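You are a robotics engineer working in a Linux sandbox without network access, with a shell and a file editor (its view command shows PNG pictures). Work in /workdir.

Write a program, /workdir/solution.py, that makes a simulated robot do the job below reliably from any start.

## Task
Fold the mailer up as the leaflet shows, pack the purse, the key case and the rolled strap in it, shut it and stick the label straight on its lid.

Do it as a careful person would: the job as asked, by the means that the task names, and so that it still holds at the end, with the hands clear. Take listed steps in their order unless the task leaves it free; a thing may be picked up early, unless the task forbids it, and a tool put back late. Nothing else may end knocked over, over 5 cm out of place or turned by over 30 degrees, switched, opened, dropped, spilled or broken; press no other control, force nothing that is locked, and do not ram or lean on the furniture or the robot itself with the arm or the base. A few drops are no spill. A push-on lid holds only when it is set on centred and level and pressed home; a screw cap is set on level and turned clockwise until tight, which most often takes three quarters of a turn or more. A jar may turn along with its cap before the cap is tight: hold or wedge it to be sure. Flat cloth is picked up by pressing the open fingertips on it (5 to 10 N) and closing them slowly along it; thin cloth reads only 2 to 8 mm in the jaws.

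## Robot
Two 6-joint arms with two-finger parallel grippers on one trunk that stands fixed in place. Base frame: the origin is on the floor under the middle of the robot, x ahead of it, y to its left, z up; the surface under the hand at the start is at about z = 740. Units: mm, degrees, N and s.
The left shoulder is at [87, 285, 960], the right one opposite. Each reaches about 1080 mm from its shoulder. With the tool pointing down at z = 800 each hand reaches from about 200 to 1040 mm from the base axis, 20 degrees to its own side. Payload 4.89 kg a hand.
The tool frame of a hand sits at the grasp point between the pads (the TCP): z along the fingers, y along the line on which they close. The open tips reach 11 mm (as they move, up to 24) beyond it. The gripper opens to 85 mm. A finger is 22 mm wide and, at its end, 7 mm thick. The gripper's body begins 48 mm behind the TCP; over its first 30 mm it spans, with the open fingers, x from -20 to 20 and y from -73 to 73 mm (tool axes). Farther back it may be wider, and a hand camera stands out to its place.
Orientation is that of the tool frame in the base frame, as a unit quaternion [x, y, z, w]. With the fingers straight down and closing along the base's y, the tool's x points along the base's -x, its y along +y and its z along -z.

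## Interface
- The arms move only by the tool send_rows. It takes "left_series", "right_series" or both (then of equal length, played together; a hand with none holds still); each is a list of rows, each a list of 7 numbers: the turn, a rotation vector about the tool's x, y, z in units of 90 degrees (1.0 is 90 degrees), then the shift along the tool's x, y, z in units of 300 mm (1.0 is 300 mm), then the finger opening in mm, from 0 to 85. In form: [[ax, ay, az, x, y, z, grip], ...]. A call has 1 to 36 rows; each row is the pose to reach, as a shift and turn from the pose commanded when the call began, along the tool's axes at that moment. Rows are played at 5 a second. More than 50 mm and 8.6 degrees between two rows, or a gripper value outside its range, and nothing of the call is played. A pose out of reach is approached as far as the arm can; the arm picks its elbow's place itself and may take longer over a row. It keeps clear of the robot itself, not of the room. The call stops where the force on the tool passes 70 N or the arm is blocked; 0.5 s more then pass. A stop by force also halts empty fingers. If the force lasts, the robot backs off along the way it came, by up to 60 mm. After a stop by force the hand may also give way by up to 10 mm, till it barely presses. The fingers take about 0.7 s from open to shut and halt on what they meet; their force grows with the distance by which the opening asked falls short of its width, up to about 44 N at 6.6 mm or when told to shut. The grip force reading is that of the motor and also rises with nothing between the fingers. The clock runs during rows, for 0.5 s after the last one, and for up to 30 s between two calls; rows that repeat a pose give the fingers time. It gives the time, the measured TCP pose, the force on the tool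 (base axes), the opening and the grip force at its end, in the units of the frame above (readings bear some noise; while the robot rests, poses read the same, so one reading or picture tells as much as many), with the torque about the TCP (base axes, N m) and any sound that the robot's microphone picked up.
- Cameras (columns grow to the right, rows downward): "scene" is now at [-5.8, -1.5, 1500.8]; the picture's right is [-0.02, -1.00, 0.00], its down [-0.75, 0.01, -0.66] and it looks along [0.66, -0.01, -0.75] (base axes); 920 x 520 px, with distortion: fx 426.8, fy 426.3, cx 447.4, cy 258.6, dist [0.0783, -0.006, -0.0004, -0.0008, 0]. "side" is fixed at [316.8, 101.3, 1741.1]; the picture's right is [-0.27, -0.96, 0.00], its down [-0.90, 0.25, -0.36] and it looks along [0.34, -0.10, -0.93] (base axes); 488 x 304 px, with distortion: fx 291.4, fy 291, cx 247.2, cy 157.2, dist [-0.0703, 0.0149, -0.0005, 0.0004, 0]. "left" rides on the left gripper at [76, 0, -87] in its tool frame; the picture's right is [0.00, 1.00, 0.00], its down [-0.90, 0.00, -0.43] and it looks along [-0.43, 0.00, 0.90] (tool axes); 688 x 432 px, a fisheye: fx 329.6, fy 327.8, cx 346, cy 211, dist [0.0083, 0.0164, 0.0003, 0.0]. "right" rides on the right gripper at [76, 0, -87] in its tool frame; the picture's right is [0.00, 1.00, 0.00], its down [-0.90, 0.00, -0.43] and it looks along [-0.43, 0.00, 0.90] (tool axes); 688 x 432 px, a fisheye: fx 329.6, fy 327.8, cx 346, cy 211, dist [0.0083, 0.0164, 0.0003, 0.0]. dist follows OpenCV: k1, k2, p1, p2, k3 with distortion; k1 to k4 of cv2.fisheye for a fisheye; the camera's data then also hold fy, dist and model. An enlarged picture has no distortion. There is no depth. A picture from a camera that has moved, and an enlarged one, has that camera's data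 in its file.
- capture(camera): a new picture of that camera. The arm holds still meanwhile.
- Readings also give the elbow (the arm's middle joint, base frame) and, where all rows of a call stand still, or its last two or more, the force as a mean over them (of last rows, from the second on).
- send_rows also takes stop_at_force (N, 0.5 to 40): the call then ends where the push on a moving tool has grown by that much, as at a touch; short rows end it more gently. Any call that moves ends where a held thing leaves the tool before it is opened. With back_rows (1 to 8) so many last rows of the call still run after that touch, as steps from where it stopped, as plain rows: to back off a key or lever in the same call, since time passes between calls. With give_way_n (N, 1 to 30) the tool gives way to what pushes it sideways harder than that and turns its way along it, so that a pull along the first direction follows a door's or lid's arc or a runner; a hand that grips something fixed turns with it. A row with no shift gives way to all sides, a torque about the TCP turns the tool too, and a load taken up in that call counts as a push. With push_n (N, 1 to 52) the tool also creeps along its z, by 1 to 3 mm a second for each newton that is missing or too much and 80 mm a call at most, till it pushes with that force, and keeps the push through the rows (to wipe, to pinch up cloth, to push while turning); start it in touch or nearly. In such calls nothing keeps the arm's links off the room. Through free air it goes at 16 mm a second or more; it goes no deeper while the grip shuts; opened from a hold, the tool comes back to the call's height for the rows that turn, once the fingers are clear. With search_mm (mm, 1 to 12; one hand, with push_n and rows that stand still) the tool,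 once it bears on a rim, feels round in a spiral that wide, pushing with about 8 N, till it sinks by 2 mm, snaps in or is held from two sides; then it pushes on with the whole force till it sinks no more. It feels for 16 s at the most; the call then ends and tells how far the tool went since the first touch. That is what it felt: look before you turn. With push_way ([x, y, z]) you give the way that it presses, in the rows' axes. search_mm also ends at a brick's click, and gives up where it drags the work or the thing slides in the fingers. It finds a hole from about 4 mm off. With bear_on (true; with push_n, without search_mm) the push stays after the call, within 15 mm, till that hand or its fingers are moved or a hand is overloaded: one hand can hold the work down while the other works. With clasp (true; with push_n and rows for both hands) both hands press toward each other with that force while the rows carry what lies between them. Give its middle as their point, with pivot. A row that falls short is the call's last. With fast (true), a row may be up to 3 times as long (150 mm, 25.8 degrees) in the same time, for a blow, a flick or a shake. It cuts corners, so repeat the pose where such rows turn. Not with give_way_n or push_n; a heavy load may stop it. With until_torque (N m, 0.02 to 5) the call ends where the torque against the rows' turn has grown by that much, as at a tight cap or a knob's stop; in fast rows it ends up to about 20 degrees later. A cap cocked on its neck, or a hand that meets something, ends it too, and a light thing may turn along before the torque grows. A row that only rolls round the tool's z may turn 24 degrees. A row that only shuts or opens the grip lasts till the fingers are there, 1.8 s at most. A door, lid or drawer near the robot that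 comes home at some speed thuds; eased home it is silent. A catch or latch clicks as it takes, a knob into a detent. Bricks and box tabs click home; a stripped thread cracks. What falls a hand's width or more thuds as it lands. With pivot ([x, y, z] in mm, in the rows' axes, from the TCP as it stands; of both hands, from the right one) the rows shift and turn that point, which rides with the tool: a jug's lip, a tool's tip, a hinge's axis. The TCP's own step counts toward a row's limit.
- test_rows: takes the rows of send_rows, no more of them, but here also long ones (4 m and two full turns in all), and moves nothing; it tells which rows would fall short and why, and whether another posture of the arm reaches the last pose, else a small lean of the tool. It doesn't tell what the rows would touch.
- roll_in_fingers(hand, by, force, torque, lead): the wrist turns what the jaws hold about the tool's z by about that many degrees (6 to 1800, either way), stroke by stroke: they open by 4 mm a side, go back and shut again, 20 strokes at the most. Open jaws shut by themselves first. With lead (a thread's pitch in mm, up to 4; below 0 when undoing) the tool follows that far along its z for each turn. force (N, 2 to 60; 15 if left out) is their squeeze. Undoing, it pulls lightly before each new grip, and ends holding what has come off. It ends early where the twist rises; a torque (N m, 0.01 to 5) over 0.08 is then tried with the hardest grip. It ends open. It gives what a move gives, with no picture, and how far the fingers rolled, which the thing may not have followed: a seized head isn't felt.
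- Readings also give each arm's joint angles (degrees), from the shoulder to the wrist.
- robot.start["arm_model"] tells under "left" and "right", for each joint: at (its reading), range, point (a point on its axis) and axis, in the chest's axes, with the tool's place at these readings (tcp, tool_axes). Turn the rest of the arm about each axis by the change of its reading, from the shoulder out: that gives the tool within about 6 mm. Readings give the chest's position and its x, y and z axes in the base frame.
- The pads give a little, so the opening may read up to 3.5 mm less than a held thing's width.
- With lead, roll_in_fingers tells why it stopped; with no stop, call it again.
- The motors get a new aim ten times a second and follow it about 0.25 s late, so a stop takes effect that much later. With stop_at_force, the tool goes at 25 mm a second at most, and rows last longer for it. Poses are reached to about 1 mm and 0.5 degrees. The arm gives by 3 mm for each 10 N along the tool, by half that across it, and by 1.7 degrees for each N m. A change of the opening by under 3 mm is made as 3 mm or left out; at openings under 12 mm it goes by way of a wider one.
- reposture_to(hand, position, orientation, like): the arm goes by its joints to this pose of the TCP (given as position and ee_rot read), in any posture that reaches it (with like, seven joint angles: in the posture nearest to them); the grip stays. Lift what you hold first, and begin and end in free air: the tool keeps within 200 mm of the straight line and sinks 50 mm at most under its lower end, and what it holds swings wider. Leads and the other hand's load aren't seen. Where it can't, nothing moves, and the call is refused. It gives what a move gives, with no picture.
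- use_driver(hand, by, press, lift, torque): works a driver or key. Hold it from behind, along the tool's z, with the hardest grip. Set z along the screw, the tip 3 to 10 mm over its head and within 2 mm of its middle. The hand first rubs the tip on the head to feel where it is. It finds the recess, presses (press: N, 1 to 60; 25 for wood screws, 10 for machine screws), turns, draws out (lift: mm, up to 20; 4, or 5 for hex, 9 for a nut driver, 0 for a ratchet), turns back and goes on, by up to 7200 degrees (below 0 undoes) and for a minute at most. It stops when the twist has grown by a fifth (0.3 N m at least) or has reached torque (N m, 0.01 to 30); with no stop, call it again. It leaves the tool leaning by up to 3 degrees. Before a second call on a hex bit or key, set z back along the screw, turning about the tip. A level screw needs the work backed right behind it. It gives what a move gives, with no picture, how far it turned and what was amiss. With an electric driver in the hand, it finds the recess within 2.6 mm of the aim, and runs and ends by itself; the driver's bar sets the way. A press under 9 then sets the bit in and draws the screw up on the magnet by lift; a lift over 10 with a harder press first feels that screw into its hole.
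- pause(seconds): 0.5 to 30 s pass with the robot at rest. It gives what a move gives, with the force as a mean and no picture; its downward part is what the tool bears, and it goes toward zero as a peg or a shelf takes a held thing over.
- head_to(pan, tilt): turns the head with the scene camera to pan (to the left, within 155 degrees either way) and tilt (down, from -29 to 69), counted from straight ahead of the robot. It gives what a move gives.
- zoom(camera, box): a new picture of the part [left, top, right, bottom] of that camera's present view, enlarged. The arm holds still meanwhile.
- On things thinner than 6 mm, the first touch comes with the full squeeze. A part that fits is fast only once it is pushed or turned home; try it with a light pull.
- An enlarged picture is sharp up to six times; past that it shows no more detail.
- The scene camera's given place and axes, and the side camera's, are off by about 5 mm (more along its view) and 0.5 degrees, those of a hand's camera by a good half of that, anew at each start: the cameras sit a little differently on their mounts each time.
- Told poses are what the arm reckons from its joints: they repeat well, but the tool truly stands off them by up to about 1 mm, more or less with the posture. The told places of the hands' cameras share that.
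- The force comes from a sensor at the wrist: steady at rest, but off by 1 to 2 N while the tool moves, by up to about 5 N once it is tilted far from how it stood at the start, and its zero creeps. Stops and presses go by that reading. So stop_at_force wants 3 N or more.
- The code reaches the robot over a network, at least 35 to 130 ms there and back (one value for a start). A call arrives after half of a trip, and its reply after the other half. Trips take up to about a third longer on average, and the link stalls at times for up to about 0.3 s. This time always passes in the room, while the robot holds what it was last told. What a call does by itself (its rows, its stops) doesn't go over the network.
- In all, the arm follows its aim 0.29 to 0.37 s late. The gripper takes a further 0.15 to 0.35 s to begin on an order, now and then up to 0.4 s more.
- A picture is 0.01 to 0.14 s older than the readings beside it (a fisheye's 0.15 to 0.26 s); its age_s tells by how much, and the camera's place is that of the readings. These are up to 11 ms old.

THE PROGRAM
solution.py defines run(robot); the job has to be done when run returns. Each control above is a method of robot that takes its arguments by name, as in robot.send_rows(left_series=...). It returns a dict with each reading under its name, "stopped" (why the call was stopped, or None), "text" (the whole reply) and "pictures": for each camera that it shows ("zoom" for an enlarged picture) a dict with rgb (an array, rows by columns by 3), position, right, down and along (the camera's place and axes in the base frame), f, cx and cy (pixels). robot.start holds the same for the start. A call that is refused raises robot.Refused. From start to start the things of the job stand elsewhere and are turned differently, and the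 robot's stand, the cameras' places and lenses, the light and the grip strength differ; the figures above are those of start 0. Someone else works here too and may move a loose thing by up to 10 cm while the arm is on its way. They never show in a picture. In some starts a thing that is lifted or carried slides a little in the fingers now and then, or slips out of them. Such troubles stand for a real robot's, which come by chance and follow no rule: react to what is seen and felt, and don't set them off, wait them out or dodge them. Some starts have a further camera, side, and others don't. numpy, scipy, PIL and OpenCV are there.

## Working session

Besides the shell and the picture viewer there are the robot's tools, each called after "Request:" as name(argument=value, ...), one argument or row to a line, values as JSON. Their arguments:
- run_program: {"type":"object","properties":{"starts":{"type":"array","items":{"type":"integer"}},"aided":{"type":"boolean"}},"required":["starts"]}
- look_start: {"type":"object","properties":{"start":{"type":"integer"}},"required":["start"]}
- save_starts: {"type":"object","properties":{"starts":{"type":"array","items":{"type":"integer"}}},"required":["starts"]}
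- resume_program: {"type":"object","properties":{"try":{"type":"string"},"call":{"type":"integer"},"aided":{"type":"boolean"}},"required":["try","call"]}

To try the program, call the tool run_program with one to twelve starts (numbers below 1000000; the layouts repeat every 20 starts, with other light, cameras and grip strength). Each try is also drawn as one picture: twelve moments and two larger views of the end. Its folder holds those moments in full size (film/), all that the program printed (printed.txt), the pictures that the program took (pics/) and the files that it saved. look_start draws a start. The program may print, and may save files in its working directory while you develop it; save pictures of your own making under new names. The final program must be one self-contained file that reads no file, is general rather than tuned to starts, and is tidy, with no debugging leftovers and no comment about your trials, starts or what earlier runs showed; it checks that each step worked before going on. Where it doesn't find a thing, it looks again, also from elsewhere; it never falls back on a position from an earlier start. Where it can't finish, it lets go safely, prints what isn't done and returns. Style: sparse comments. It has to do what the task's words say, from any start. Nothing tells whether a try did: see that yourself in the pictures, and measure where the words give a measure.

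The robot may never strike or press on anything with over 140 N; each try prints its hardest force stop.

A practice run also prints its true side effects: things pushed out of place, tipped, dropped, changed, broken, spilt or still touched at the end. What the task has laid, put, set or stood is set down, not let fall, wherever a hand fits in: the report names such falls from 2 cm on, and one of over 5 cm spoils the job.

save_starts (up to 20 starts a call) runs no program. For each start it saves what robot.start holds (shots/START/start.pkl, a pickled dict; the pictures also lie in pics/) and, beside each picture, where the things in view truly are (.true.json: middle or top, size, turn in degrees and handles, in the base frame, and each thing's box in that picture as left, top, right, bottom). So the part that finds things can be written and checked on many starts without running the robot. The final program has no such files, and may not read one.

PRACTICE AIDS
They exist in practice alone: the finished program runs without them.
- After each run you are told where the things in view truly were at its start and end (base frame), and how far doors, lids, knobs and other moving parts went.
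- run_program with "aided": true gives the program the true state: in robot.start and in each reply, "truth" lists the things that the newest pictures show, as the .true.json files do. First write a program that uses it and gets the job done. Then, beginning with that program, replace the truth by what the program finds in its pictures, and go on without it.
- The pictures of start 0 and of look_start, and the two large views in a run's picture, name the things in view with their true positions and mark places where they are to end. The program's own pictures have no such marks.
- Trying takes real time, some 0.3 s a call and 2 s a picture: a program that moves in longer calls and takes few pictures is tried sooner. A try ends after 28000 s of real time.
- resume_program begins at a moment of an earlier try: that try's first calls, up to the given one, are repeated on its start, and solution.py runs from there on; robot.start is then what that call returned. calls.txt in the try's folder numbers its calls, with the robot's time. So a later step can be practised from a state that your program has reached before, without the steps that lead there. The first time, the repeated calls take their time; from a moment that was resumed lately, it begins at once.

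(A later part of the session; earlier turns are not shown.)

```bash
cd /workdir; ls; ls src dev; cat src/a_base.py src/b_model.py src/c_rig.py
```

```text
__pycache__
dev
pics
runs
shots
solution.py
src
start0
truthsum.py
dev:
b_model_old.py
cal.pkl
cam.py
clear.py
devkit.py
devkit_old.py
e1.py
e2.py
e3.py
env.py
layouts.json
lib0.py
lib1.py
m.py
m_fold.py
m_fold2.py
mk.sh
mont.py
s1.py
s2.py
s3.py
s4.py
s5.py
show.sh
t1.py
t10.py
t2.py
t3.py
t4.py
t5.py
t6.py
t7.py
t8.py
t9.py

src:
a_base.py
b_model.py
c_rig.py
d_view.py
e_eyes.py
f_ways.py
"""Fold a roll-end mailer, pack it, shut it and label it with two arms.

Work is planned in the mailer's frame: u to the right, v toward the lid, w up from the table.
"""
import copy
import re

import cv2
import numpy as np
from scipy.spatial.transform import Rotation

HANDS = ("left", "right")
HAND = {-1: "left", 1: "right"}
SIDE = {-1: "left", 1: "right"}
UP = np.array([0.0, 0.0, 1.0])
TABLE = 740.0


class Trouble(Exception):
    pass


def unit(v):
    v = np.asarray(v, float)
    return v / np.linalg.norm(v)


def turn(axis, degrees):
    return cv2.Rodrigues(unit(axis) * np.radians(degrees))[0]


def wrap(degrees, period=360.0):
    return (degrees + period / 2) % period - period / 2


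def stance(roll=0.0, lean_u=0.0, lean_v=0.0):
    """Tool orientation: fingers down, camera toward -v, rolled about w, the wrist then leant along u and v."""
    down = turn(UP, roll) @ np.array([[0.0, -1.0, 0.0], [-1.0, 0.0, 0.0], [0.0, 0.0, -1.0]])
    return Rotation.from_rotvec(np.radians([-lean_v, lean_u, 0.0])).as_matrix() @ down


def tip_reach(grip):
    """How far the fingertips stand beyond the TCP."""
    return np.sqrt(57.5 ** 2 - (37 - (85.4 - grip) / 2) ** 2) - 33


def finger_points(grip, side):
    """Points on one finger and its links, in tool axes from the middle between the tips."""
    depths = np.r_[0, 0.7, 1.5, 3, 5, 6, 7:95:1.5]
    outer = np.interp(depths, [0, 6, 7, 39, 49, 94], [grip / 2 + 6.5, grip / 2 + 6.5, grip / 2 + 13, grip / 2 + 13,
                                                      30 + 0.42 * grip, 62 + 0.13 * grip])
    wide = np.interp(depths, [0, 0.7, 1.5, 3, 5, 39, 44, 69, 94], [6, 8.5, 9.6, 10.6, 11, 11, 13, 19, 28])
    return np.array([[x * w, side * (grip / 2 + y * (o - grip / 2)), -d]
                     for d, o, w in zip(depths, outer, wide) for x in (-1, 0, 1) for y in (0, 0.5, 1)])


def inside(outline, points):
    """Which points lie in a convex outline."""
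    edges = np.roll(outline, -1, 0) - outline
    rel = points[:, None, :] - outline
    cross = edges[:, 0] * rel[..., 1] - edges[:, 1] * rel[..., 0]
    return (cross >= 0).all(1) | (cross <= 0).all(1)


# ---------------------------------------------------------------- the mailer

CARD = 3.0


def mirrored(half):
    return half + [(-u, v) for u, v in half[::-1]]


def build_net():
    """name: (parent, a point of the crease, direction away from the crease, outline), all as the blank lies flat."""
    net = {
        "floor": (None, (0, 0), (0, 1), mirrored([(93.3, -54), (93.3, 54)])),
        "front": ("floor", (0, -54), (0, -1), mirrored([(89.9, -108.8), (89.9, -54)])),
        "back": ("floor", (0, 54), (0, 1), mirrored([(89.9, 54), (89.9, 109)])),
        "lid": ("back", (0, 109), (0, 1), mirrored([(82, 109), (82, 213.6)])),
        "tuck": ("lid", (0, 213.6), (0, 1), mirrored([(77.3, 213.6), (77.3, 241), (75.4, 249), (70.7, 255.6),
                                                      (63.8, 260.2), (55.4, 262.1)])),
    }
    ear = [(89.9, 57.4), (139.7, 57.4), (139.7, 90.6), (115, 104.7), (89.9, 106.8)]
    parts = {
        "front ear": ("front", 89.9, [(u, -v) for u, v in ear]),
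        "back ear": ("back", 89.9, ear),
        "outer": ("floor", 93.3, [(93.3, -55), (148.2, -55), (148.2, 55), (93.3, 55)]),
        "top": ("{} outer", 148.2, [(148.2, -51.3), (155.1, -51.3), (155.1, 51.3), (148.2, 51.3)]),
        "inner": ("{} top", 155.1, [(155.1, -51.2), (208, -48.3), (208, 48.3), (155.1, 51.2)]),
        "wing": ("lid", 82, [(82, 111), (95.5, 115.7), (104.4, 122.3), (113.5, 132.4), (121, 143.4), (127.8, 156),
                             (127.8, 191), (82, 206.7)]),
    }
    for s, side in SIDE.items():
        for name, (parent, crease, outline) in parts.items():
            net[f"{side} {name}"] = (parent.format(side), (s * crease, 0), (s, 0), [(s * u, v) for u, v in outline])
    return {k: (p, np.array([*o, 0.0]), np.array([*d, 0.0]), np.array(e, float)) for k, (p, o, d, e) in net.items()}


NET = build_net()


def panel_pose(name, folds):
    """Rotation and shift that take a panel's flat mid-plane into the mailer's frame."""
    parent, origin, away, _ = NET[name]
    if parent is None:
        return np.eye(3), UP * CARD / 2
    R, t = panel_pose(parent, folds)
    fold = turn(np.cross(away, UP), folds.get(name, 0.0))
    return R @ fold, t + R @ (origin - fold @ origin)


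def on_panel(name, folds, u, v, off=0.0):
    R, t = panel_pose(name, folds)
    return R @ [u, v, off] + t


def touching(name, folds, at, R, grip=0.0, finger=0, gap=0.0, also=()):
    """Place of the tips at which the hand bears on a panel's outer face, with a tip (or both) over the flat point `at`."""
    cloud = np.vstack([finger_points(grip, s) for s in ((finger,) if finger else (-1, 1))])
    cloud = cloud[cloud[:, 2] > -40]
    tip = np.array([0, finger * (grip / 2 + 3.2), 0])
    P, t = panel_pose(name, folds)
    local = (cloud - tip) @ R.T @ P
    over = np.any([inside(NET[n][3], local[:, :2] + at) for n in (name, *also)], axis=0)
    return P @ [*at, -CARD / 2 - gap - local[over, 2].max()] + t - R @ tip


# ---------------------------------------------------------------- moving the hands

class Rig:
    """Moves the fingertips along waypoints (place, orientation, opening) given in a frame on the table."""

    def __init__(self, robot):
        self.robot = robot
        self.reply = robot.start
        self.set_frame(0, 0, -90)
        self.aim = {h: self.measured(h) for h in HANDS}
        self.grip = {h: float(np.clip(robot.start[h + "_grip_width"], 0, 85)) for h in HANDS}

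    def set_frame(self, x, y, yaw):
        self.place = np.array([x, y, yaw], float)
        self.origin, self.axes = np.array([x, y, TABLE]), turn(UP, yaw)

    def local(self, place):
        """Shift and turn from the frame to a place (x, y, yaw) on the table."""
        return self.axes.T @ np.r_[place[:2] - self.place[:2], 0], wrap(place[2] - self.place[2])

    def measured(self, hand):
        return (np.array(self.reply[hand + "_position"], float),
                Rotation.from_quat(self.reply[hand + "_ee_rot"]).as_matrix())

    def tip(self, hand, measured=False):
        p, R = self.measured(hand) if measured else self.aim[hand]
        return self.axes.T @ (p + R[:, 2] * tip_reach(self.grip[hand]) - self.origin)

    def attitude(self, hand):
        return self.axes.T @ self.aim[hand][1]

    def force(self, hand):
        return self.axes.T @ np.array(self.reply[hand + "_force"])

    def width(self, hand):
        return self.reply[hand + "_grip_width"]

    def resync(self, hand, loaded=False):
        p, R = self.measured(hand)
        load = R.T @ np.array(self.reply[hand + "_force"])
        self.aim[hand] = (p - R @ (load * [0.15, 0.15, 0.3]) * loaded, R)

    def rows(self, hand, waypoints, step, swing):
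        tip, R, grip = self.tip(hand), self.attitude(hand), self.grip[hand]
        out = []
        for point in waypoints:
            to, R1, grip1 = (*point, None, None)[:3]
            to = tip if to is None else np.asarray(to, float)
            R1 = R if R1 is None else R1
            grip1 = grip if grip1 is None else float(grip1)
            spin = Rotation.from_matrix(R.T @ R1).as_rotvec()
            span = np.linalg.norm(to - tip) + abs(tip_reach(grip1) - tip_reach(grip))
            n = max(1, int(np.ceil(max(span / step, np.degrees(np.linalg.norm(spin)) / swing) - 1e-6)))
            for f in np.arange(1, n + 1) / n:
                Ri = self.axes @ R @ Rotation.from_rotvec(spin * f).as_matrix()
                g = grip + (grip1 - grip) * f
                out.append((self.origin + self.axes @ (tip + (to - tip) * f) - Ri[:, 2] * tip_reach(g), Ri, g))
            tip, R, grip = to, R1, grip1
        return out

    def series(self, hand, rows):
        p0, R0 = self.aim[hand]
        return [[*(Rotation.from_matrix(R0.T @ R).as_rotvec() / (np.pi / 2)).tolist(),
                 *(R0.T @ (p - p0) / 300).tolist(), float(g)] for p, R, g in rows]

    def move(self, paths, step=44.0, swing=8.3, carrying=False, **options):
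        """paths: hand -> waypoints, played together. Returns why the move stopped early, if it did."""
        plans = {h: self.rows(h, w, step, swing) for h, w in paths.items()}
        count = max(map(len, plans.values()))
        for rows in plans.values():
            rows += [rows[-1]] * (count - len(rows))
        if "push_way" in options:
            options["push_way"] = (self.attitude(next(iter(plans))).T @ unit(options["push_way"])).tolist()
        done = 0
        while done < count:
            chunk = {h: rows[done:done + 36] for h, rows in plans.items()}
            self.note(self.robot.send_rows(**{h + "_series": self.series(h, r) for h, r in chunk.items()}, **options))
            stopped, short = self.reply["stopped"], "out of reach" in self.reply["text"]
            for h, rows in chunk.items():
                self.aim[h], self.grip[h] = rows[-1][:2], rows[-1][2]
                if stopped or short or "push_n" in options:
                    self.resync(h, loaded="push_n" in options)
            if stopped and "held thing" in stopped and not carrying:
                # Fingertips that only bear on the card count as holding it: go on from where the hands are.
                row = int(re.search(r"row (\d+)", stopped).group(1))
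                gaps = [max(np.linalg.norm(rows[i][0] - self.aim[h][0]) for h, rows in chunk.items())
                        for i in range(row)]
                done += max(1, row - 1 - int(np.argmin(gaps[::-1])))
            elif short or (stopped and "passed its limit" in stopped) or (stopped and "block" in stopped):
                raise Trouble(stopped or "a pose was out of reach")
            elif stopped:
                return stopped
            else:
                done += 36
        return None

    def note(self, reply):
        self.reply = {**self.reply, **reply}

    def go(self, hand, *waypoints, **options):
        return self.move({hand: waypoints}, **options)

    def shift(self, hand, by, **options):
        return self.go(hand, (self.tip(hand) + by,), **options)

    def bear(self, hand, newtons, rows=6):
        self.go(hand, *[(None,)] * rows, push_n=newtons, push_way=-UP, bear_on=True)

    def press(self, hand, u, v, R, newtons, height=CARD):
        """Holds the card down with the shut fingers."""
        self.go(hand, ([u, v, height + 65], R, 0), ([u, v, height + 17],), ([u, v, height + 3],), (None,))
        self.bear(hand, newtons)

    def lift(self, hand, height):
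        self.resync(hand)
        self.go(hand, (self.tip(hand) + UP * 15,), ([*self.tip(hand)[:2], height],), (None,), (None,))
        self.resync(hand)

    def wait(self, seconds):
        self.note(self.robot.pause(seconds=seconds))
```

```bash
cd /workdir; cat src/d_view.py src/e_eyes.py src/f_ways.py
```

```text
# ---------------------------------------------------------------- pictures

# log(red / green) and log(blue / green) of the colours on the table
HUES = {"grey": (0, 0), "green": (-0.38, -0.24), "teal": (-0.5, 0.08), "wood": (0.12, -0.27), "tan": (0.31, -0.55),
        "orange": (0.62, -0.62), "red": (0.9, -0.2), "blue": (-0.27, 0.36)}


class View:
    """A picture with its camera."""

    def __init__(self, picture, tint=(0.0, 0.0)):
        self.rgb, self.tint = picture["rgb"], np.float32(tint)
        self.position = np.array(picture["position"], float)
        self.axes = np.array([picture[k] for k in ("right", "down", "along")], float)
        self.focal = np.array([picture["f"], picture.get("fy") or picture["f"]], float)
        self.centre = np.array([picture["cx"], picture["cy"]], float)
        self.dist, self.fisheye = picture.get("dist"), picture.get("model") == "fisheye"
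        self.maps = {}

    def corrected(self, fix):
        """The view with its camera shifted (mm) and turned (degrees) in its own axes."""
        view = copy.copy(self)
        view.position = self.position + fix[:3] @ self.axes
        view.axes = cv2.Rodrigues(np.radians(fix[3:]))[0] @ self.axes
        return view

    def project(self, points):
        d = (np.asarray(points, float) - self.position) @ self.axes.T
        k = self.dist
        if self.fisheye:
            r = np.hypot(d[..., 0], d[..., 1]) + 1e-9
            t = np.arctan2(r, d[..., 2])
            q = d[..., :2] * (t * (1 + k[0] * t ** 2 + k[1] * t ** 4 + k[2] * t ** 6 + k[3] * t ** 8) / r)[..., None]
        else:
            q = d[..., :2] / np.maximum(d[..., 2:], 1.0)
            if k is not None:
                a, b = q[..., 0], q[..., 1]
                r2 = np.minimum(a * a + b * b, 4)
                s = 1 + k[0] * r2 + k[1] * r2 ** 2 + k[4] * r2 ** 3
                q = np.stack([a * s + 2 * k[2] * a * b + k[3] * (r2 + 2 * a * a),
                              b * s + k[2] * (r2 + 2 * b * b) + 2 * k[3] * a * b], -1)
        return q * self.focal + self.centre

    def sample(self, points, image):
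        return pick(image, self.project(points))

    def chroma(self):
        level = np.log(cv2.GaussianBlur(self.rgb.astype(np.float32), (0, 0), 0.7) + 15)
        return level[..., ::2] - level[..., 1:2] - self.tint

    def likeness(self, colour):
        """0 to 1 for each pixel."""
        if colour not in self.maps:
            if colour == "white":
                level = self.rgb.min(2).astype(np.float32)
                like = (level / np.percentile(level, 99.7) - 0.55) / 0.3
            else:
                own = np.float32(HUES[colour])
                off = self.chroma() - own
                like = np.min([1 + off @ (own - h) / np.sum((own - h) ** 2)
                               for h in np.float32([h for k, h in HUES.items() if k != colour])], 0)
            self.maps[colour] = np.clip(like, 0, 1).astype(np.float32)
        return self.maps[colour]


def pick(image, pixels):
    """Values of an image at an array of pixel places; zero outside it."""
    q = np.clip(pixels, -9, 9999).astype(np.float32)
    out = cv2.remap(image, q if q.ndim == 3 else q.reshape(1, -1, 2), None, cv2.INTER_LINEAR)
    return out.reshape(q.shape[:-1] + out.shape[2:])


def grid(xs, ys, z):
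    X, Y = np.meshgrid(xs, ys, indexing="ij")
    return np.stack([X, Y, np.full(X.shape, float(z))], -1)


def paint(shape, outlines):
    mask = np.zeros(shape[:2], np.uint8)
    for outline in outlines:
        cv2.fillPoly(mask, [np.int32(np.clip(outline, -9999, 9999) * 8)], 1, shift=3)
    return mask


# ---------------------------------------------------------------- shapes, and finding them

def beaded(outline, pitch=3.0):
    """Points along a closed outline."""
    outline = np.array(outline, float)
    return np.vstack([np.linspace(a, b, int(np.linalg.norm(b - a) / pitch) + 1, endpoint=False)
                      for a, b in zip(outline, np.roll(outline, -1, 0))])


def oblong(long, wide, radius=0.1):
    arc = np.radians(np.linspace(0, 90, 7 if radius > 1 else 1))
    return beaded([(s * (long / 2 - radius) + radius * np.cos(a + n * np.pi / 2),
                    t * (wide / 2 - radius) + radius * np.sin(a + n * np.pi / 2))
                   for n, (s, t) in enumerate([(1, 1), (-1, 1), (-1, -1), (1, -1)]) for a in arc], 2.0)


RIMS = {name: beaded(panel[3]) for name, panel in NET.items()}


def placed(place, points):
    return np.asarray(points, float) @ turn(UP, place[2]).T + [place[0], place[1], TABLE]


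def prism(outline, *heights):
    """A shape gives its faces in the base frame for a place (x, y, yaw) and an eye."""
    faces = [np.c_[outline, np.full(len(outline), h)] for h in heights]
    return lambda place, eye: [placed(place, face) for face in faces]


def mailer(folds, free=()):
    """The green faces of the mailer; the angles of the free folds follow x, y and yaw in the place."""
    def faces(place, eye):
        now = {**folds, **dict(zip(free, place[3:]))}
        Q, origin = turn(UP, place[2]), placed(place, [0, 0, 0])
        out = []
        for name, rim in RIMS.items():
            P, t = panel_pose(name, now)
            P, t = Q @ P, Q @ t + origin
            out.append(rim @ P[:, :2].T + t + P[:, 2] * np.sign((eye - t) @ P[:, 2]) * CARD / 2)
        return out
    return faces


def search(view, colour, shape, around, span, yaws, step, height=0.0, alone=True):
    """The place within `span` at which a shape's silhouette best covers a colour, and its score (up to 1)."""
    def cast(faces):
        z = TABLE + height - view.position[2]
        return [(view.position + (f - view.position) * z / (f[:, 2:] - view.position[2]))[:, :2] - around[:2]
                for f in faces]

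    outlines = [cast(shape([*around[:2], yaw, *around[3:]], view.position)) for yaw in yaws]
    half = int(max(np.abs(f).max() for faces in outlines for f in faces) / step) + 5
    xs, ys = (np.arange(-n, n + 1) * step for n in (np.broadcast_to(span, 2) / step).astype(int) + half)
    top = view.sample(grid(around[0] + xs, around[1] + ys, TABLE + height), view.likeness(colour))
    best = (None, -1)
    for yaw, faces in zip(yaws, outlines):
        body = paint((2 * half + 1,) * 2, [f[:, ::-1] / step + half for f in faces])
        band = cv2.dilate(body, np.ones((7, 7), np.uint8)) - body
        scores = cv2.matchTemplate(top, np.float32(body / body.sum() - alone * band / band.sum()), cv2.TM_CCORR)
        _, score, _, (j, i) = cv2.minMaxLoc(scores)
        if score > best[1]:
            best = (np.array([around[0] + xs[i + half], around[1] + ys[j + half], yaw, *around[3:]]), score)
    return best


def find_edges(view, colour, faces, reach):
    """Pairs silhouette points with the colour's edges within `reach` mm. Gives the misfit (mm) as a function of
    the view and the faces, and the number of points looked at."""
    outlines = [view.project(f) for f in faces]
    mask = paint(view.rgb.shape, outlines)
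    normals = []
    for q in outlines:
        along = np.roll(q, -1, 0) - np.roll(q, 1, 0)
        across = along[:, ::-1] * [1, -1] / (np.linalg.norm(along, axis=1, keepdims=True) + 1e-9)
        normals.append(across * np.sign(np.sum(across * (q - q.mean(0)))))
    q, normals = np.vstack(outlines), np.vstack(normals)
    scale = view.focal[0] / np.linalg.norm(faces[0].mean(0) - view.position)
    wide, far = max(2, int(1.2 * scale)), int(reach * scale) + 1
    free = ~pick(mask, q[:, None] + normals[:, None] * np.arange(2, 2 * wide + 3)[:, None]).any(1)
    shown = ((q > 2 * wide) & (q < np.array(mask.shape[::-1]) - 2 * wide)).all(1)
    chosen = np.flatnonzero(free & shown)
    if not len(chosen):
        return (lambda view, faces: np.zeros(0)), 1
    steps = np.arange(-far - wide, far + wide + 1)
    sums = np.cumsum(pick(view.likeness(colour), q[chosen, None] + normals[chosen, None] * steps[:, None]), 1)
    drop = (2 * sums[:, wide:-wide] - sums[:, :-2 * wide] - sums[:, 2 * wide:]) / wide
    offsets = steps[wide:-wide] + 0.5
    peak = np.argmax(drop * (1 - 0.3 * np.abs(offsets) / far), 1)
    weight = np.maximum(drop - 0.6 * drop[np.arange(len(peak)), peak, None], 0)
    weight *= np.abs(np.arange(len(offsets)) - peak[:, None]) <= wide
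    good = (drop[np.arange(len(peak)), peak] > 0.35) & (peak > 0) & (peak < len(offsets) - 1)
    kept = chosen[good]
    targets = q[kept] + normals[kept] * (weight[good] @ offsets / weight[good].sum(1))[:, None]
    return (lambda view, faces: np.sum((view.project(np.vstack(faces)[kept]) - targets) * normals[kept], 1) / scale,
            len(chosen))


def solve(errors, x, pull, soft):
    """Robust least squares; `pull` draws each unknown toward zero."""
    for _ in range(2):
        now = errors(x)
        slopes = np.array([errors(x + d) - now for d in np.eye(len(x)) * 0.01]).T / 0.01
        step = np.zeros(len(x))
        for ease in (8, 4, 2, 1, 1, 1):
            weighted = slopes.T / (1 + ((now + slopes @ step) / (soft * ease)) ** 2)
            step = -np.linalg.solve(weighted @ slopes + np.diag(pull ** 2), weighted @ now + pull ** 2 * x)
        x = x + step
    return x


def refine(view, colour, shape, place, reaches=(8, 3, 2)):
    """Fits a shape's silhouette to a colour's edges. Gives the place and the share of the silhouette that fits."""
    place = np.array(place, float)
    for reach in reaches:
        misfit, count = find_edges(view, colour, shape(place, view.position), reach)
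        place += solve(lambda d: misfit(view, shape(place + d, view.position)), 0 * place, 0 * place + 0.1, reach / 3)
    return place, np.sum(np.abs(misfit(view, shape(place, view.position))) < 1.2) / count


class Eyes:
    """Takes pictures, with each camera's mounting error and colour cast taken out."""

    def __init__(self, rig):
        self.rig = rig
        self.fix = {c: np.zeros(6) for c in ("scene", *HANDS)}
        self.tint = {c: np.zeros(2) for c in self.fix}
        self.whole = {c: View(rig.robot.start["pictures"][c]) for c in self.fix}
        self.mount = {}
        for hand in HANDS:
            p, R = rig.measured(hand)
            self.mount[hand] = R.T @ (self.whole[hand].position - p), self.whole[hand].axes @ R

    def taken(self, camera, reply, key):
        self.rig.note(reply)
        return View(reply["pictures"][key], self.tint[camera]).corrected(self.fix[camera])

    def capture(self, camera):
        reply = self.rig.robot.capture(camera=camera)
        self.whole[camera] = View(reply["pictures"][camera])
        return self.taken(camera, reply, camera)

    def zoom(self, camera, points, margin=20):
        """An enlarged picture of some points in the base frame."""
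        whole = self.whole[camera]
        if camera in HANDS:
            p, R = self.rig.measured(camera)
            whole.position, whole.axes = p + R @ self.mount[camera][0], self.mount[camera][1] @ R.T
        around = np.vstack([np.asarray(points) + d for d in np.r_[np.eye(3), -np.eye(3)] * margin])
        q, size = whole.corrected(self.fix[camera]).project(around), np.array(whole.rgb.shape[1::-1])
        low = np.clip(q.min(0), 0, size - 40)
        box = [int(x) for x in (*low, *np.clip(q.max(0), low + 40, size))]
        return self.taken(camera, self.rig.robot.zoom(camera=camera, box=box), "zoom")

    def balance(self, camera, view, x, y):
        """Takes the bare table round a place as grey."""
        hues = view.sample(grid(x + np.r_[-60:260:8], y + np.r_[-300:300:8], TABLE), view.chroma()).reshape(-1, 2)
        self.tint[camera] = view.tint + np.median(hues[np.abs(hues).max(1) < 0.17], 0)
        view.tint, view.maps = np.float32(self.tint[camera]), {}

    def calibrate(self, looks, place):
        """Fits the mounting errors to views of the flat blank. False where the views disagree."""
        blank, eye, n = mailer({}), looks[0][1].position, len(looks)
        own = [list(self.fix).index(camera) for camera, _ in looks]
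        # Unknowns: a small error for each look, one for each mount, the blank's place and each look's edge blur.
        doubt = np.array([[0.6] * 3 + [0.08] * 3] * n + [[5, 5, 8] + [0.5] * 3] + [[2.5] * 3 + [0.3] * 3] * 2)

        def unpack(x):
            fixes = x[:doubt.size].reshape(-1, 6) * doubt
            views = [view.corrected(fixes[i] + fixes[n + own[i]]) for i, (_, view) in enumerate(looks)]
            return views, blank(place + x[doubt.size:-n], eye), fixes[n:]

        def errors(x):
            views, faces, _ = unpack(x)
            return np.concatenate([misfit(view, faces) + blur for view, misfit, blur in zip(views, misfits, x[-n:])])

        x = np.zeros(doubt.size + 3 + n)
        misfits = []
        for _, view in looks:
            rough = search(view, "green", blank, place, 36, [place[2]], 3, CARD)[0]
            misfits.append(find_edges(view, "green", blank(refine(view, "green", blank, rough, (8, 6))[0], eye), 7)[0])
        for soft in (2, 0.8):
            x = solve(errors, x, np.r_[np.ones(doubt.size), np.full(3 + n, 0.01)], soft)
            views, faces, fixes = unpack(x)
            misfits, counts = zip(*(find_edges(view, "green", faces, 3) for view in views))
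        shares = [np.sum(np.abs(misfit(view, faces) + blur) < 1) / count
                  for view, misfit, count, blur in zip(views, misfits, counts, x[-n:])]
        if min(shares) < 0.45 or np.abs(x[:doubt.size]).max() > 4.5:
            return False
        for camera, fix in zip(self.fix, fixes):
            self.fix[camera] = self.fix[camera] + fix
        return True


def table_edge(view, xs, ys):
    """The near edge of the table top as (x where y is 0, slope)."""
    level = np.log(cv2.cvtColor(view.rgb, cv2.COLOR_RGB2GRAY) + np.float32(5))
    best = (-np.inf, None)
    for slope in np.arange(-0.07, 0.07, 0.003):
        points = grid(xs, ys - ys.mean(), TABLE)
        points[..., 0] += slope * points[..., 1]
        across = view.sample(points + [0, ys.mean(), 0], level)
        rise = np.median(across[4:] - across[:-4], axis=1)
        if rise.max() > best[0]:
            best = (rise.max(), (xs[rise.argmax() + 2] - slope * ys.mean(), slope))
    return best[1]


# ---------------------------------------------------------------- the ways of the fingertips

WALLS = {"front": 90, "back": 90}
ERECT = {**WALLS, **{f"{side} {part}": 90 for side in SIDE.values()
                     for part in ("front ear", "back ear", "outer", "top", "inner")}}
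LID_TOP = 56.3


def sweep(name, hinge, angles, at, R, folds=None, **contact):
    """Follows a panel round a crease; `at` and `R` may depend on the angle."""
    def get(value, angle):
        return value(angle) if callable(value) else value
    return [(touching(name, {**(folds or {}), hinge: a}, get(at, a), get(R, a), **contact), get(R, a)) for a in angles]


def about_back(angle, point):
    crease = np.array([0, 54, CARD / 2])
    return crease + turn([-1, 0, 0], angle) @ (point - crease)


def under(start, rise):
    """From beyond the table's edge to just under the card that overhangs it."""
    p, R = start
    return [(p + [0, -45, rise], R, 0), (p + [0, -35, -5],), (p + [0, 0, -5],)]


def floor_way(angle):
    R = stance(0, 5, -40 + angle / 4)
    return about_back(angle, touching("front", {}, (55, -97), turn([1, 0, 0], angle) @ R)), R


def back_way():
    """Under the raised lid's right side, over the top and down to the back wall itself."""
    rise = sweep("tuck", "back", np.r_[28:131:6], lambda a: (np.interp(a, [40, 90], [64, 50]), 232), stance(0, 40),
                 also=("lid", "right wing"))
    for f in np.arange(1, 9) / 8:
        rise += sweep("back", "back", [128], (50 - 50 * f, 232 - 134 * f), stance(0, 40 - 25 * f, 22 * f),
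                      also=("lid", "tuck", "right wing"))
    return rise + sweep("back", "back", np.r_[134:155:5], (0, 98), stance(0, 15, 22))


def low_on_ear(name, folds, R, height, out):
    u, v = np.sign(NET[name][3][0])
    up = height
    for _ in range(3):
        tip = touching(name, folds, (u * out, v * (54 + up)), R)
        up += height - tip[2]
    return tip, R


def front_ear_way(s):
    name = SIDE[s] + " front ear"
    way = [low_on_ear(name, {**WALLS, name: a}, stance(0, 6 * s), 14, 125) for a in np.r_[-32:171:12.5, 175]]
    p, R = way[0]
    return [(p + [s * 50, -10, 80], R, 0), (p + [s * 20, -10, 0], R), *way, *way[-3:7:-2],
            (way[8][0] + [s * 10, 0, 65], R)]


def back_ear_way(s, back):
    """Pushing low keeps the back wall upright; the wrist leans out to pass the wing."""
    name, knots = SIDE[s] + " back ear", [-10, 15, 35, 60, 90, 140]
    way = [low_on_ear(name, {"back": back, name: a},
                      stance(0, s * np.interp(a, knots, [41, 41, 38, 24, 8, 6]),
                             np.interp(a, knots, [8, -3, -15, -23, -18, -13])),
                      np.interp(a, [60, 140], [12, 7.5]), np.interp(a, [30, 70], [128, 126]))
           for a in np.r_[-7:171:12.5, 178]]
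    p, R = way[0]
    return [([s * 175, 30, 100], R), *[(p + d, R) for d in ([s * 32, 24, 60], [s * 15, 24, 12], [0, 24, 0])],
            *way, *way[-3:4:-2], (way[5][0] + [s * 20, -20, 60], way[5][1])]


def roll_way(s):
    """The outer finger stands the side up and tips its inner wall over the ears."""
    side, way = SIDE[s], []
    for outer, over in [(a, 0) for a in range(30, 91, 10)] + [(90, a) for a in range(10, 101, 10)]:
        folds = {side + " outer": outer, side + " top": 0.55 * over, side + " inner": 0.45 * over}
        a, grip = np.radians(outer), np.interp(outer, [40, 80], [15, 55])
        at = s * (207 - 13 * np.sin(a) + 10 * np.cos(a)), np.interp(outer, [60, 90], [-10, -5])
        way.append((touching(side + " inner", folds, at, stance(), grip, finger=s), stance(), grip))
    return [(way[0][0] + [s * 5, -60, 10], stance(), 15), (way[0][0] + [s * 5, 0, 0],), *way]


def astride(s, gap, lean, depth, grip=None, out=94.8):
    """Jaws round a side wall, the outer pad on its top edge at `depth` from the tip."""
    R = stance(0, s * lean)
    return np.array([s * out, -3, 56]) + R[:, 2] * depth + s * R[:, 1] * gap / 2, R, grip or gap


def on_tuck(angle, back=0):
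    R = turn([1, 0, 0], angle) @ stance(90, 40)
    return on_panel("tuck", {**ERECT, "tuck": angle}, 35, 229) - R[:, 2] * back, R


def wing_way(s):
    knots = [-10, 45, 90, 135, 175]
    return sweep(SIDE[s] + " wing", SIDE[s] + " wing", np.r_[-10:167:12, 172], (s * 117, 156),
                 lambda a: stance(0, s * np.interp(a, knots, [12, 25, 33, 29, 22]),
                                  np.interp(a, knots, [18, 10, -4, -25, -36])), ERECT)


def shut_way():
    """One finger bears on the lid, the other curls the tuck in behind the front wall."""
    way = []
    for lid in np.r_[-3, 0:71:5]:
        tuck = np.interp(lid, [-3, 0, 15, 30, 45, 55, 62, 70], [42, 50, 68, 85, 100, 108, 109, 105])
        R = stance(90, 0, np.interp(lid, [0, 15, 30, 45, 55, 70], [30, 26, 14, 0, -9, -22]))
        gap = np.interp(lid, [0, 45], [-1, -4.2])
        way.append((touching("tuck", {**ERECT, "lid": lid, "tuck": tuck}, (0, 242.6), R, 40, 1, gap), R, 40))
    return way


def on_lid(angle, lean, along):
    R = stance(90, 0, lean)
    return touching("lid", {**ERECT, "lid": angle}, (0, 109 + along), R, 64, -1), R, 64


def level(tilt, skew=0):
    """Fingers along +v and `tilt` below level, one above the other."""
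    return turn([1, 0, 0], -tilt) @ turn(UP, skew) @ stance(90, 0, -90)


def swept(way):
    """Points that a shut hand passes through on a way."""
    body = [[x, y, -d] for x, y, d in ((0, 62, 100), (0, -62, 100), (-57, 20, 104), (-57, -20, 104), (0, 38, 125),
                                       (0, -38, 125), (100, 13, 104), (100, -13, 104))]
    hand = np.vstack([finger_points(0, 1)[2::12], finger_points(0, -1)[2::12], finger_points(0, 1)[8::36],
                      finger_points(0, -1)[8::36], body])
    return np.vstack([hand @ R.T + tip for tip, R, *_ in way])


def card_points(folds):
    return np.vstack(mailer(folds)([0, 0, 0], UP * 9999))[::3] - UP * TABLE
```

```bash
cd /workdir; cat dev/s1.py dev/s2.py dev/s3.py; echo ------; cat dev/m_fold.py
```

```text
FLAT = {}
def grab(r, hand, u, v, R, grip, newtons, over=70):
    if over: r.go(hand, ([u, v, over], R, grip), ([u, v, 20],), ([u, v, 6],), (None,))
    r.bear(hand, newtons)

def let_go(r, hand, height=70):
    r.resync(hand)
    t = r.tip(hand)
    r.go(hand, (t + UP * 15,), ([t[0], t[1], height],), (None,), (None,))
    r.resync(hand)

def drag(r, hands, x, y, yaw):
    to = r.axes.T @ (np.array([x, y, r.origin[2]]) - r.origin)
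    spin = Rotation.from_matrix(r.axes.T @ turn(UP, yaw)).as_rotvec()
    n = int(max(2, (np.linalg.norm(to) + 130 * abs(spin[2])) / 14)) + 1
    steps = [(to * f, Rotation.from_rotvec(spin * f).as_matrix()) for f in np.r_[1:n + 1, n] / n]
    r.move({h: [(t + Q @ r.tip(h), Q @ r.attitude(h)) for t, Q in steps] for h in hands}, push_n=10)
    r.set_frame(x, y, yaw)

def sweep(name, hinge, angles, at, R, folds=FLAT, **kw):
    get = lambda f, a: f(a) if callable(f) else f
    return [(touching(name, {**folds, hinge: a}, get(at, a), get(R, a), **kw), get(R, a)) for a in angles]

def square(r, xe, y):
    r.move({HAND[s]: [([s * 125, 0, 70], stance(), 0)] for s in SIDE})
    r.move({HAND[s]: [([s * 125, 0, 20],), ([s * 125, 0, 6],), (None,)] for s in SIDE})
    r.move({h: [(None,)] * 5 for h in HANDS}, push_n=10); state(r, 'hold')
    drag(r, HANDS, xe + 86, y, -90); state(r, 'drag')
    r.move({h: [(r.tip(h) + UP * 10,), (r.tip(h) + UP * 70,)] for h in HANDS}); state(r, 'up')

def about_back(th, p):
    c = np.array([0, 54, 1.5]); return c + turn([-1, 0, 0], th) @ (p - c)

def tilt_floor(r):
    def at(th):
        Rr = stance(0, 5, -40 + th * 0.25)
        return about_back(th, touching('front', FLAT, (55, -97), turn([1, 0, 0], th) @ Rr)), Rr
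    p0, R0 = at(0)
    RL = stance(-90, -10, 16)
    r.move({'left': [([-20, 88, 70], RL, 0)], 'right': [(p0 + [0, -45, 90], R0, 0), (p0 + [0, -35, -5],)]})
    grab(r, 'left', -20, 88, RL, 0, 25); state(r, 'hold')
    r.go('right', (p0 + [0, 0, -5],), *[at(a) for a in np.r_[0:86:5, 88]]); state(r, 'b0')
    r.go('right', *[at(a) for a in np.arange(80, 29, -10)], (at(30)[0] + [0, -60, 0],)); state(r, 'off')
    let_go(r, 'left', 110)
    R = stance()
    r.go('left', ([-55, 35, 110], R, 50), *[(about_back(a, np.array([-55, 26, 3.])) + UP * (3 + 7 * np.sin(np.radians(a))),) for a in np.arange(56, -1, -7)], (None,))
    r.bear('left', 25); snap(r, tag='rocked')

def wait(r, seconds):
    r.reply = {**r.reply, **r.robot.pause(seconds=seconds)}

def front_wall(r):
    R = stance(0, 8, -40)
    Rf = lambda a: stance(0, 8, np.interp(a, [110, 160], [-40, -25]))
    way = sweep('front', 'front', np.r_[0:146:8, 151], (50, -97), Rf)
    p0 = way[0][0]
    r.go('right', (p0 + [0, -45, 60], R, 0), (p0 + [0, -35, -5],), (p0 + [0, 0, -5],), *way); state(r, 'fw')
    wait(r, 10); state(r, 'held')
    r.go('right', *way[-2:7:-2], (way[7][0] + [0, -30, 30],)); state(r, 'off')

def back_wall(r):
    let_go(r, 'left', 90)
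    R = stance(0, 40, 0)
    way = sweep('tuck', 'back', np.r_[28:131:6], lambda a: (np.interp(a, [40, 90], [64, 50]), 232), R, also=('lid', 'right wing'))
    R2 = stance(0, 15, 22)
    down = [(touching('back', {'back': 128}, (np.interp(f, [0, 1], [50, 0]), np.interp(f, [0, 1], [232, 98])), Q, also=('lid', 'tuck', 'right wing')), Q)
            for f in np.linspace(0, 1, 9)[1:] for Q in [stance(0, 40 - 25 * f, 22 * f)]]
    last = sweep('back', 'back', np.r_[134:155:5], (0, 98), R2)
    p0 = way[0][0]
    r.move({'left': [([-175, 0, 70], stance(-90, -12), 0)], 'right': [([130, -100, 130], stance(0, 20, -20)), ([170, 100, 170], R), (p0 + [70, 0, 50],)]})
    grab(r, 'left', -175, 0, stance(-90, -12), 0, 35); state(r, 'hold')
    r.go('right', (p0 + [35, 0, 0],), *way, *down, *last); state(r, 'bw')
    wait(r, 12); state(r, 'held')
    r.go('right', last[1], *down[::-1], *way[-3:5:-2]); r.shift('right', [90, 0, 20]); state(r, 'off')

def raise_outer(r, s):
    side = SIDE[s]
    R = lambda a: stance(0, 0, -40)
    way = sweep(side + ' inner', side + ' outer', np.r_[0:91:7.5, 94], lambda a: (s * 188, np.interp(a, [0, 60], [-35, -39])), R)
    p0 = way[0][0]
    r.go(HAND[s], (p0 + [0, -45, 80], R(0), 0), (p0 + [0, -35, -5],), (p0 + [0, 0, -5],), *way); snap(r, tag='outer')
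    r.go(HAND[s], *way[-3:4:-2], (way[4][0] + [s * 20, -60, 20],)); state(r, 'off')

def chain(s, outer, over):
    top = min(90, over * 0.55); side = SIDE[s]
    return {side + ' outer': outer, side + ' top': top, side + ' inner': over - top}

def pinch_front(r, s, u=45):
    hand, R = HAND[s], stance(90 * s, 15 * s)
    at = np.array([s * u, -54, 22.])
    r.go(hand, (at + [0, -5, 70], R, 44), (at + [0, -4, 0],), (at, None, 10), (at, None, 0), (None,), (None,), (None,))
    state(r, 'pinch')

def unpinch(r, s):
    hand = HAND[s]
    t = r.tip(hand)
    r.go(hand, (t, None, 10), (t + [0, -3, 0], None, 40), (None,), (None,), (t + [0, -5, 75],))

def carry(r, hand, x, y, yaw):
    to = r.axes.T @ (np.array([x, y, r.origin[2]]) - r.origin)
    Q = r.axes.T @ turn(UP, yaw)
    r.go(hand, (to + Q @ r.tip(hand), Q @ r.attitude(hand)), step=20, swing=4, carrying=True)
    r.set_frame(x, y, yaw)

def low(name, folds, angle, s, R, z, at=125):
    v = np.sign(NET[name][3][0, 1]); h = z
    for _ in range(3):
        p = touching(name, {**folds, name: angle}, (s * at, v * (54 + h)), R)
        h += z - p[2]
    return p, R

def front_ear(r, s):
    name, R = SIDE[s] + ' front ear', stance(0, 6 * s, 0)
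    way = [low(name, {'front': 90}, a, s, R, 14) for a in np.r_[-32:171:12.5, 175]]
    p0 = way[0][0]
    r.go(HAND[s], (p0 + [s * 50, -10, 80], R, 0), (p0 + [s * 20, -10, 0],), *way); state(r, 'fe')
    r.go(HAND[s], *way[-3:7:-2], (way[8][0] + [s * 10, 0, 65],)); state(r, 'off')

def back_ear(r, s, bw):
    name, K = SIDE[s] + ' back ear', [-10, 15, 35, 60, 90, 140]
    R = lambda a: stance(0, s * np.interp(a, K, [41, 41, 38, 24, 8, 6]), np.interp(a, K, [8, -3, -15, -23, -18, -13]))
    way = [low(name, {'back': bw}, a, s, R(a), np.interp(a, [60, 140], [12, 7.5]), np.interp(a, [30, 70], [128, 126])) for a in np.r_[-7:171:12.5, 178]]
    p0 = way[0][0] + [0, 24, 0]
    r.go(HAND[s], ([s * 175, 30, 100], R(-10)), (p0 + [s * 32, 0, 60],), (p0 + [s * 15, 0, 12],), (p0,), *way); state(r, 'be')
    r.go(HAND[s], *way[-3:4:-2], (way[5][0] + [s * 20, -20, 60],)); state(r, 'off')

def stand_back(r, s, bw):
    R = stance(0, 25 * s, 0)
    way = sweep(SIDE[s] + ' wing', 'back', np.r_[bw - 15:88:6, 88], (s * 114, 180), R)
    p0 = way[0][0]
    r.go(HAND[s], ([s * 175, 20, 125], R), (p0 + [s * 55, 0, 10],), *way); state(r, 'stand')
    r.go(HAND[s], *way[-3::-2], (p0 + [s * 55, 0, 10],)); state(r, 'off')

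def roll_in(r, s):
    side, hand, R = SIDE[s], HAND[s], stance()
    def at(outer, over, grip):
        a = np.radians(outer)
        spot = (s * (206.5 - 13 * np.sin(a) + 10 * np.cos(a)), np.interp(outer, [60, 90], [-10, -5]))
        return touching(side + ' inner', chain(s, outer, over), spot, R, grip, finger=s), R, grip
    jaws = lambda inner, outer, z: ([s * (inner + outer) / 2, -3, z], R, outer - inner)
    way = [at(a, 0, np.interp(a, [40, 80], [15, 55])) for a in np.r_[30:91:10]] + [at(90, a, 55) for a in np.r_[10:101:10]]
    p0 = way[0][0]
    r.go(hand, (p0 + [s * 5, -60, 10], R, 15), (p0 + [s * 5, 0, 0],), *way); state(r, 'over')
    tuck_wall(r, s)

def astride(s, gap, lean, depth, grip=None, out=94.8):
    """Jaws round a side wall: the outer pad lies on its top edge, `depth` from the tip."""
    R = stance(0, s * lean)
    return np.array([s * out, -3, 56]) + R[:, 2] * depth + s * R[:, 1] * gap / 2, R, gap if grip is None else grip

def tuck_wall(r, s):
    hand = HAND[s]
    r.go(hand, astride(s, 44, -3, 10, out=97), astride(s, 36, -7, 22, out=96), astride(s, 26, -12, 32), astride(s, 17.5, -14, 35), (None,), step=5, swing=3); state(r, 'in')
    r.go(hand, astride(s, 13, 0, 30), astride(s, 13, 0, 24), astride(s, 9.5, 0, 24, 7), (None,), (None,), step=5, swing=3); state(r, 'pinch')
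    r.go(hand, astride(s, 9.5, 0, 53, 7), step=3); state(r, 'stroke')
    r.go(hand, astride(s, 9.5, 0, 46, 7), astride(s, 9.5, 0, 46, 24), (None,), astride(s, 9.5, 0, -25, 24)); state(r, 'off')

def local(r, t):
    return r.axes.T @ (np.array(t['centre']) - r.origin), wrap(t['yaw'] - np.degrees(np.arctan2(r.axes[1, 0], r.axes[0, 0])))

def pack(r, name, across, turned, to, lean, tilt=0, bite=13.5):
    t = truth(r)[name]; c, yaw = local(r, t); high = t['size'][2]
    yaw = 0 if name == 'rolled strap' else wrap(yaw + turned, 180)
    R = stance(0, 0, lean); Q = turn(UP, yaw) @ R
    p = np.array([c[0], c[1], 9 + high - bite + abs(lean) * 0.1]); g = min(85, across + 24)
    gate = ([-215, -25, 105], R)
    r.go('left', gate, (p + UP * 90, Q, g), (p + UP * 30,), (p,), (None, None, across - 9), (None,), (None,), (None,)); state(r, 'grip')
    T = turn([0, 1, 0], tilt); edge = np.array([to[0] + np.sign(tilt) * (across / 2 - 4), to[1], 3])
    q = edge + T @ ([*to, p[2] - 6] - edge)
    if r.go('left', (p + UP * 30,), (p + UP * 90,), gate, ([q[0] * 0.7, min(q[1], -10), 100], T @ R), (q + [-q[0] * 0.15, 0, 30],), (q + UP * 6,), (None,), carrying=True): raise Trouble('slip')
    state(r, 'over')
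    r.go('left', (q - UP * 4,), stop_at_force=4); state(r, 'down'); log(truth(r).get(name))
    r.go('left', (r.tip('left') + UP, None, r.width('left') + 6), (None,), (None,), (None,)); state(r, 'open')
    r.go('left', (q + T @ UP * 30,), ([q[0] * 0.7, min(q[1], -10), 110], R)); snap(r, half=150, c=(0, 0, 30), tag='packed')
    log(local(r, truth(r)[name]))
------

def swap(r, s):
    r.go(HAND[s], ([s * 170, -70, 115],))
    unpinch(r, -s); r.go(HAND[-s], ([-s * 170, -80, 115], stance(), 0)); state(r, 'free')
    pinch_front(r, s)

def main(r):
    let_go(r, 'left', 40); grab(r, 'left', -45, 22, stance(0, -12), 0, 40, 40)
    front_wall(r); truebox(r)
    back_wall(r)
    let_go(r, 'left', 110); r.go('right', ([190, -40, 170], stance())); truebox(r); snap(r, tag='walls')
    pinch_front(r, 1)
    carry(r, 'right', 528 + 32, 25, -90); state(r, 'B')
    front_ear(r, -1); back_ear(r, -1, 86)
    swap(r, -1)
    front_ear(r, 1); back_ear(r, 1, 80); snap(r, tag='ears')
    stand_back(r, 1, 72)
    r.go('right', ([180, -90, 120],))
    raise_outer(r, 1)
    swap(r, 1)
    raise_outer(r, -1)
    roll_in(r, -1)
    swap(r, -1)
    r.go('right', ([200, -90, 90],))
    roll_in(r, 1)
    r.go('right', ([200, -40, 150],)); snap(r, tag='done')
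    carry(r, 'left', 528 + 85, 25, -90); snap(r, tag='C')
    unpinch(r, -1); r.go('left', ([-200, -60, 150],)); snap(r, tag='free')
    for n in ('purse', 'key case', 'rolled strap', 'mailer inside'): log(truth(r).get(n))
```

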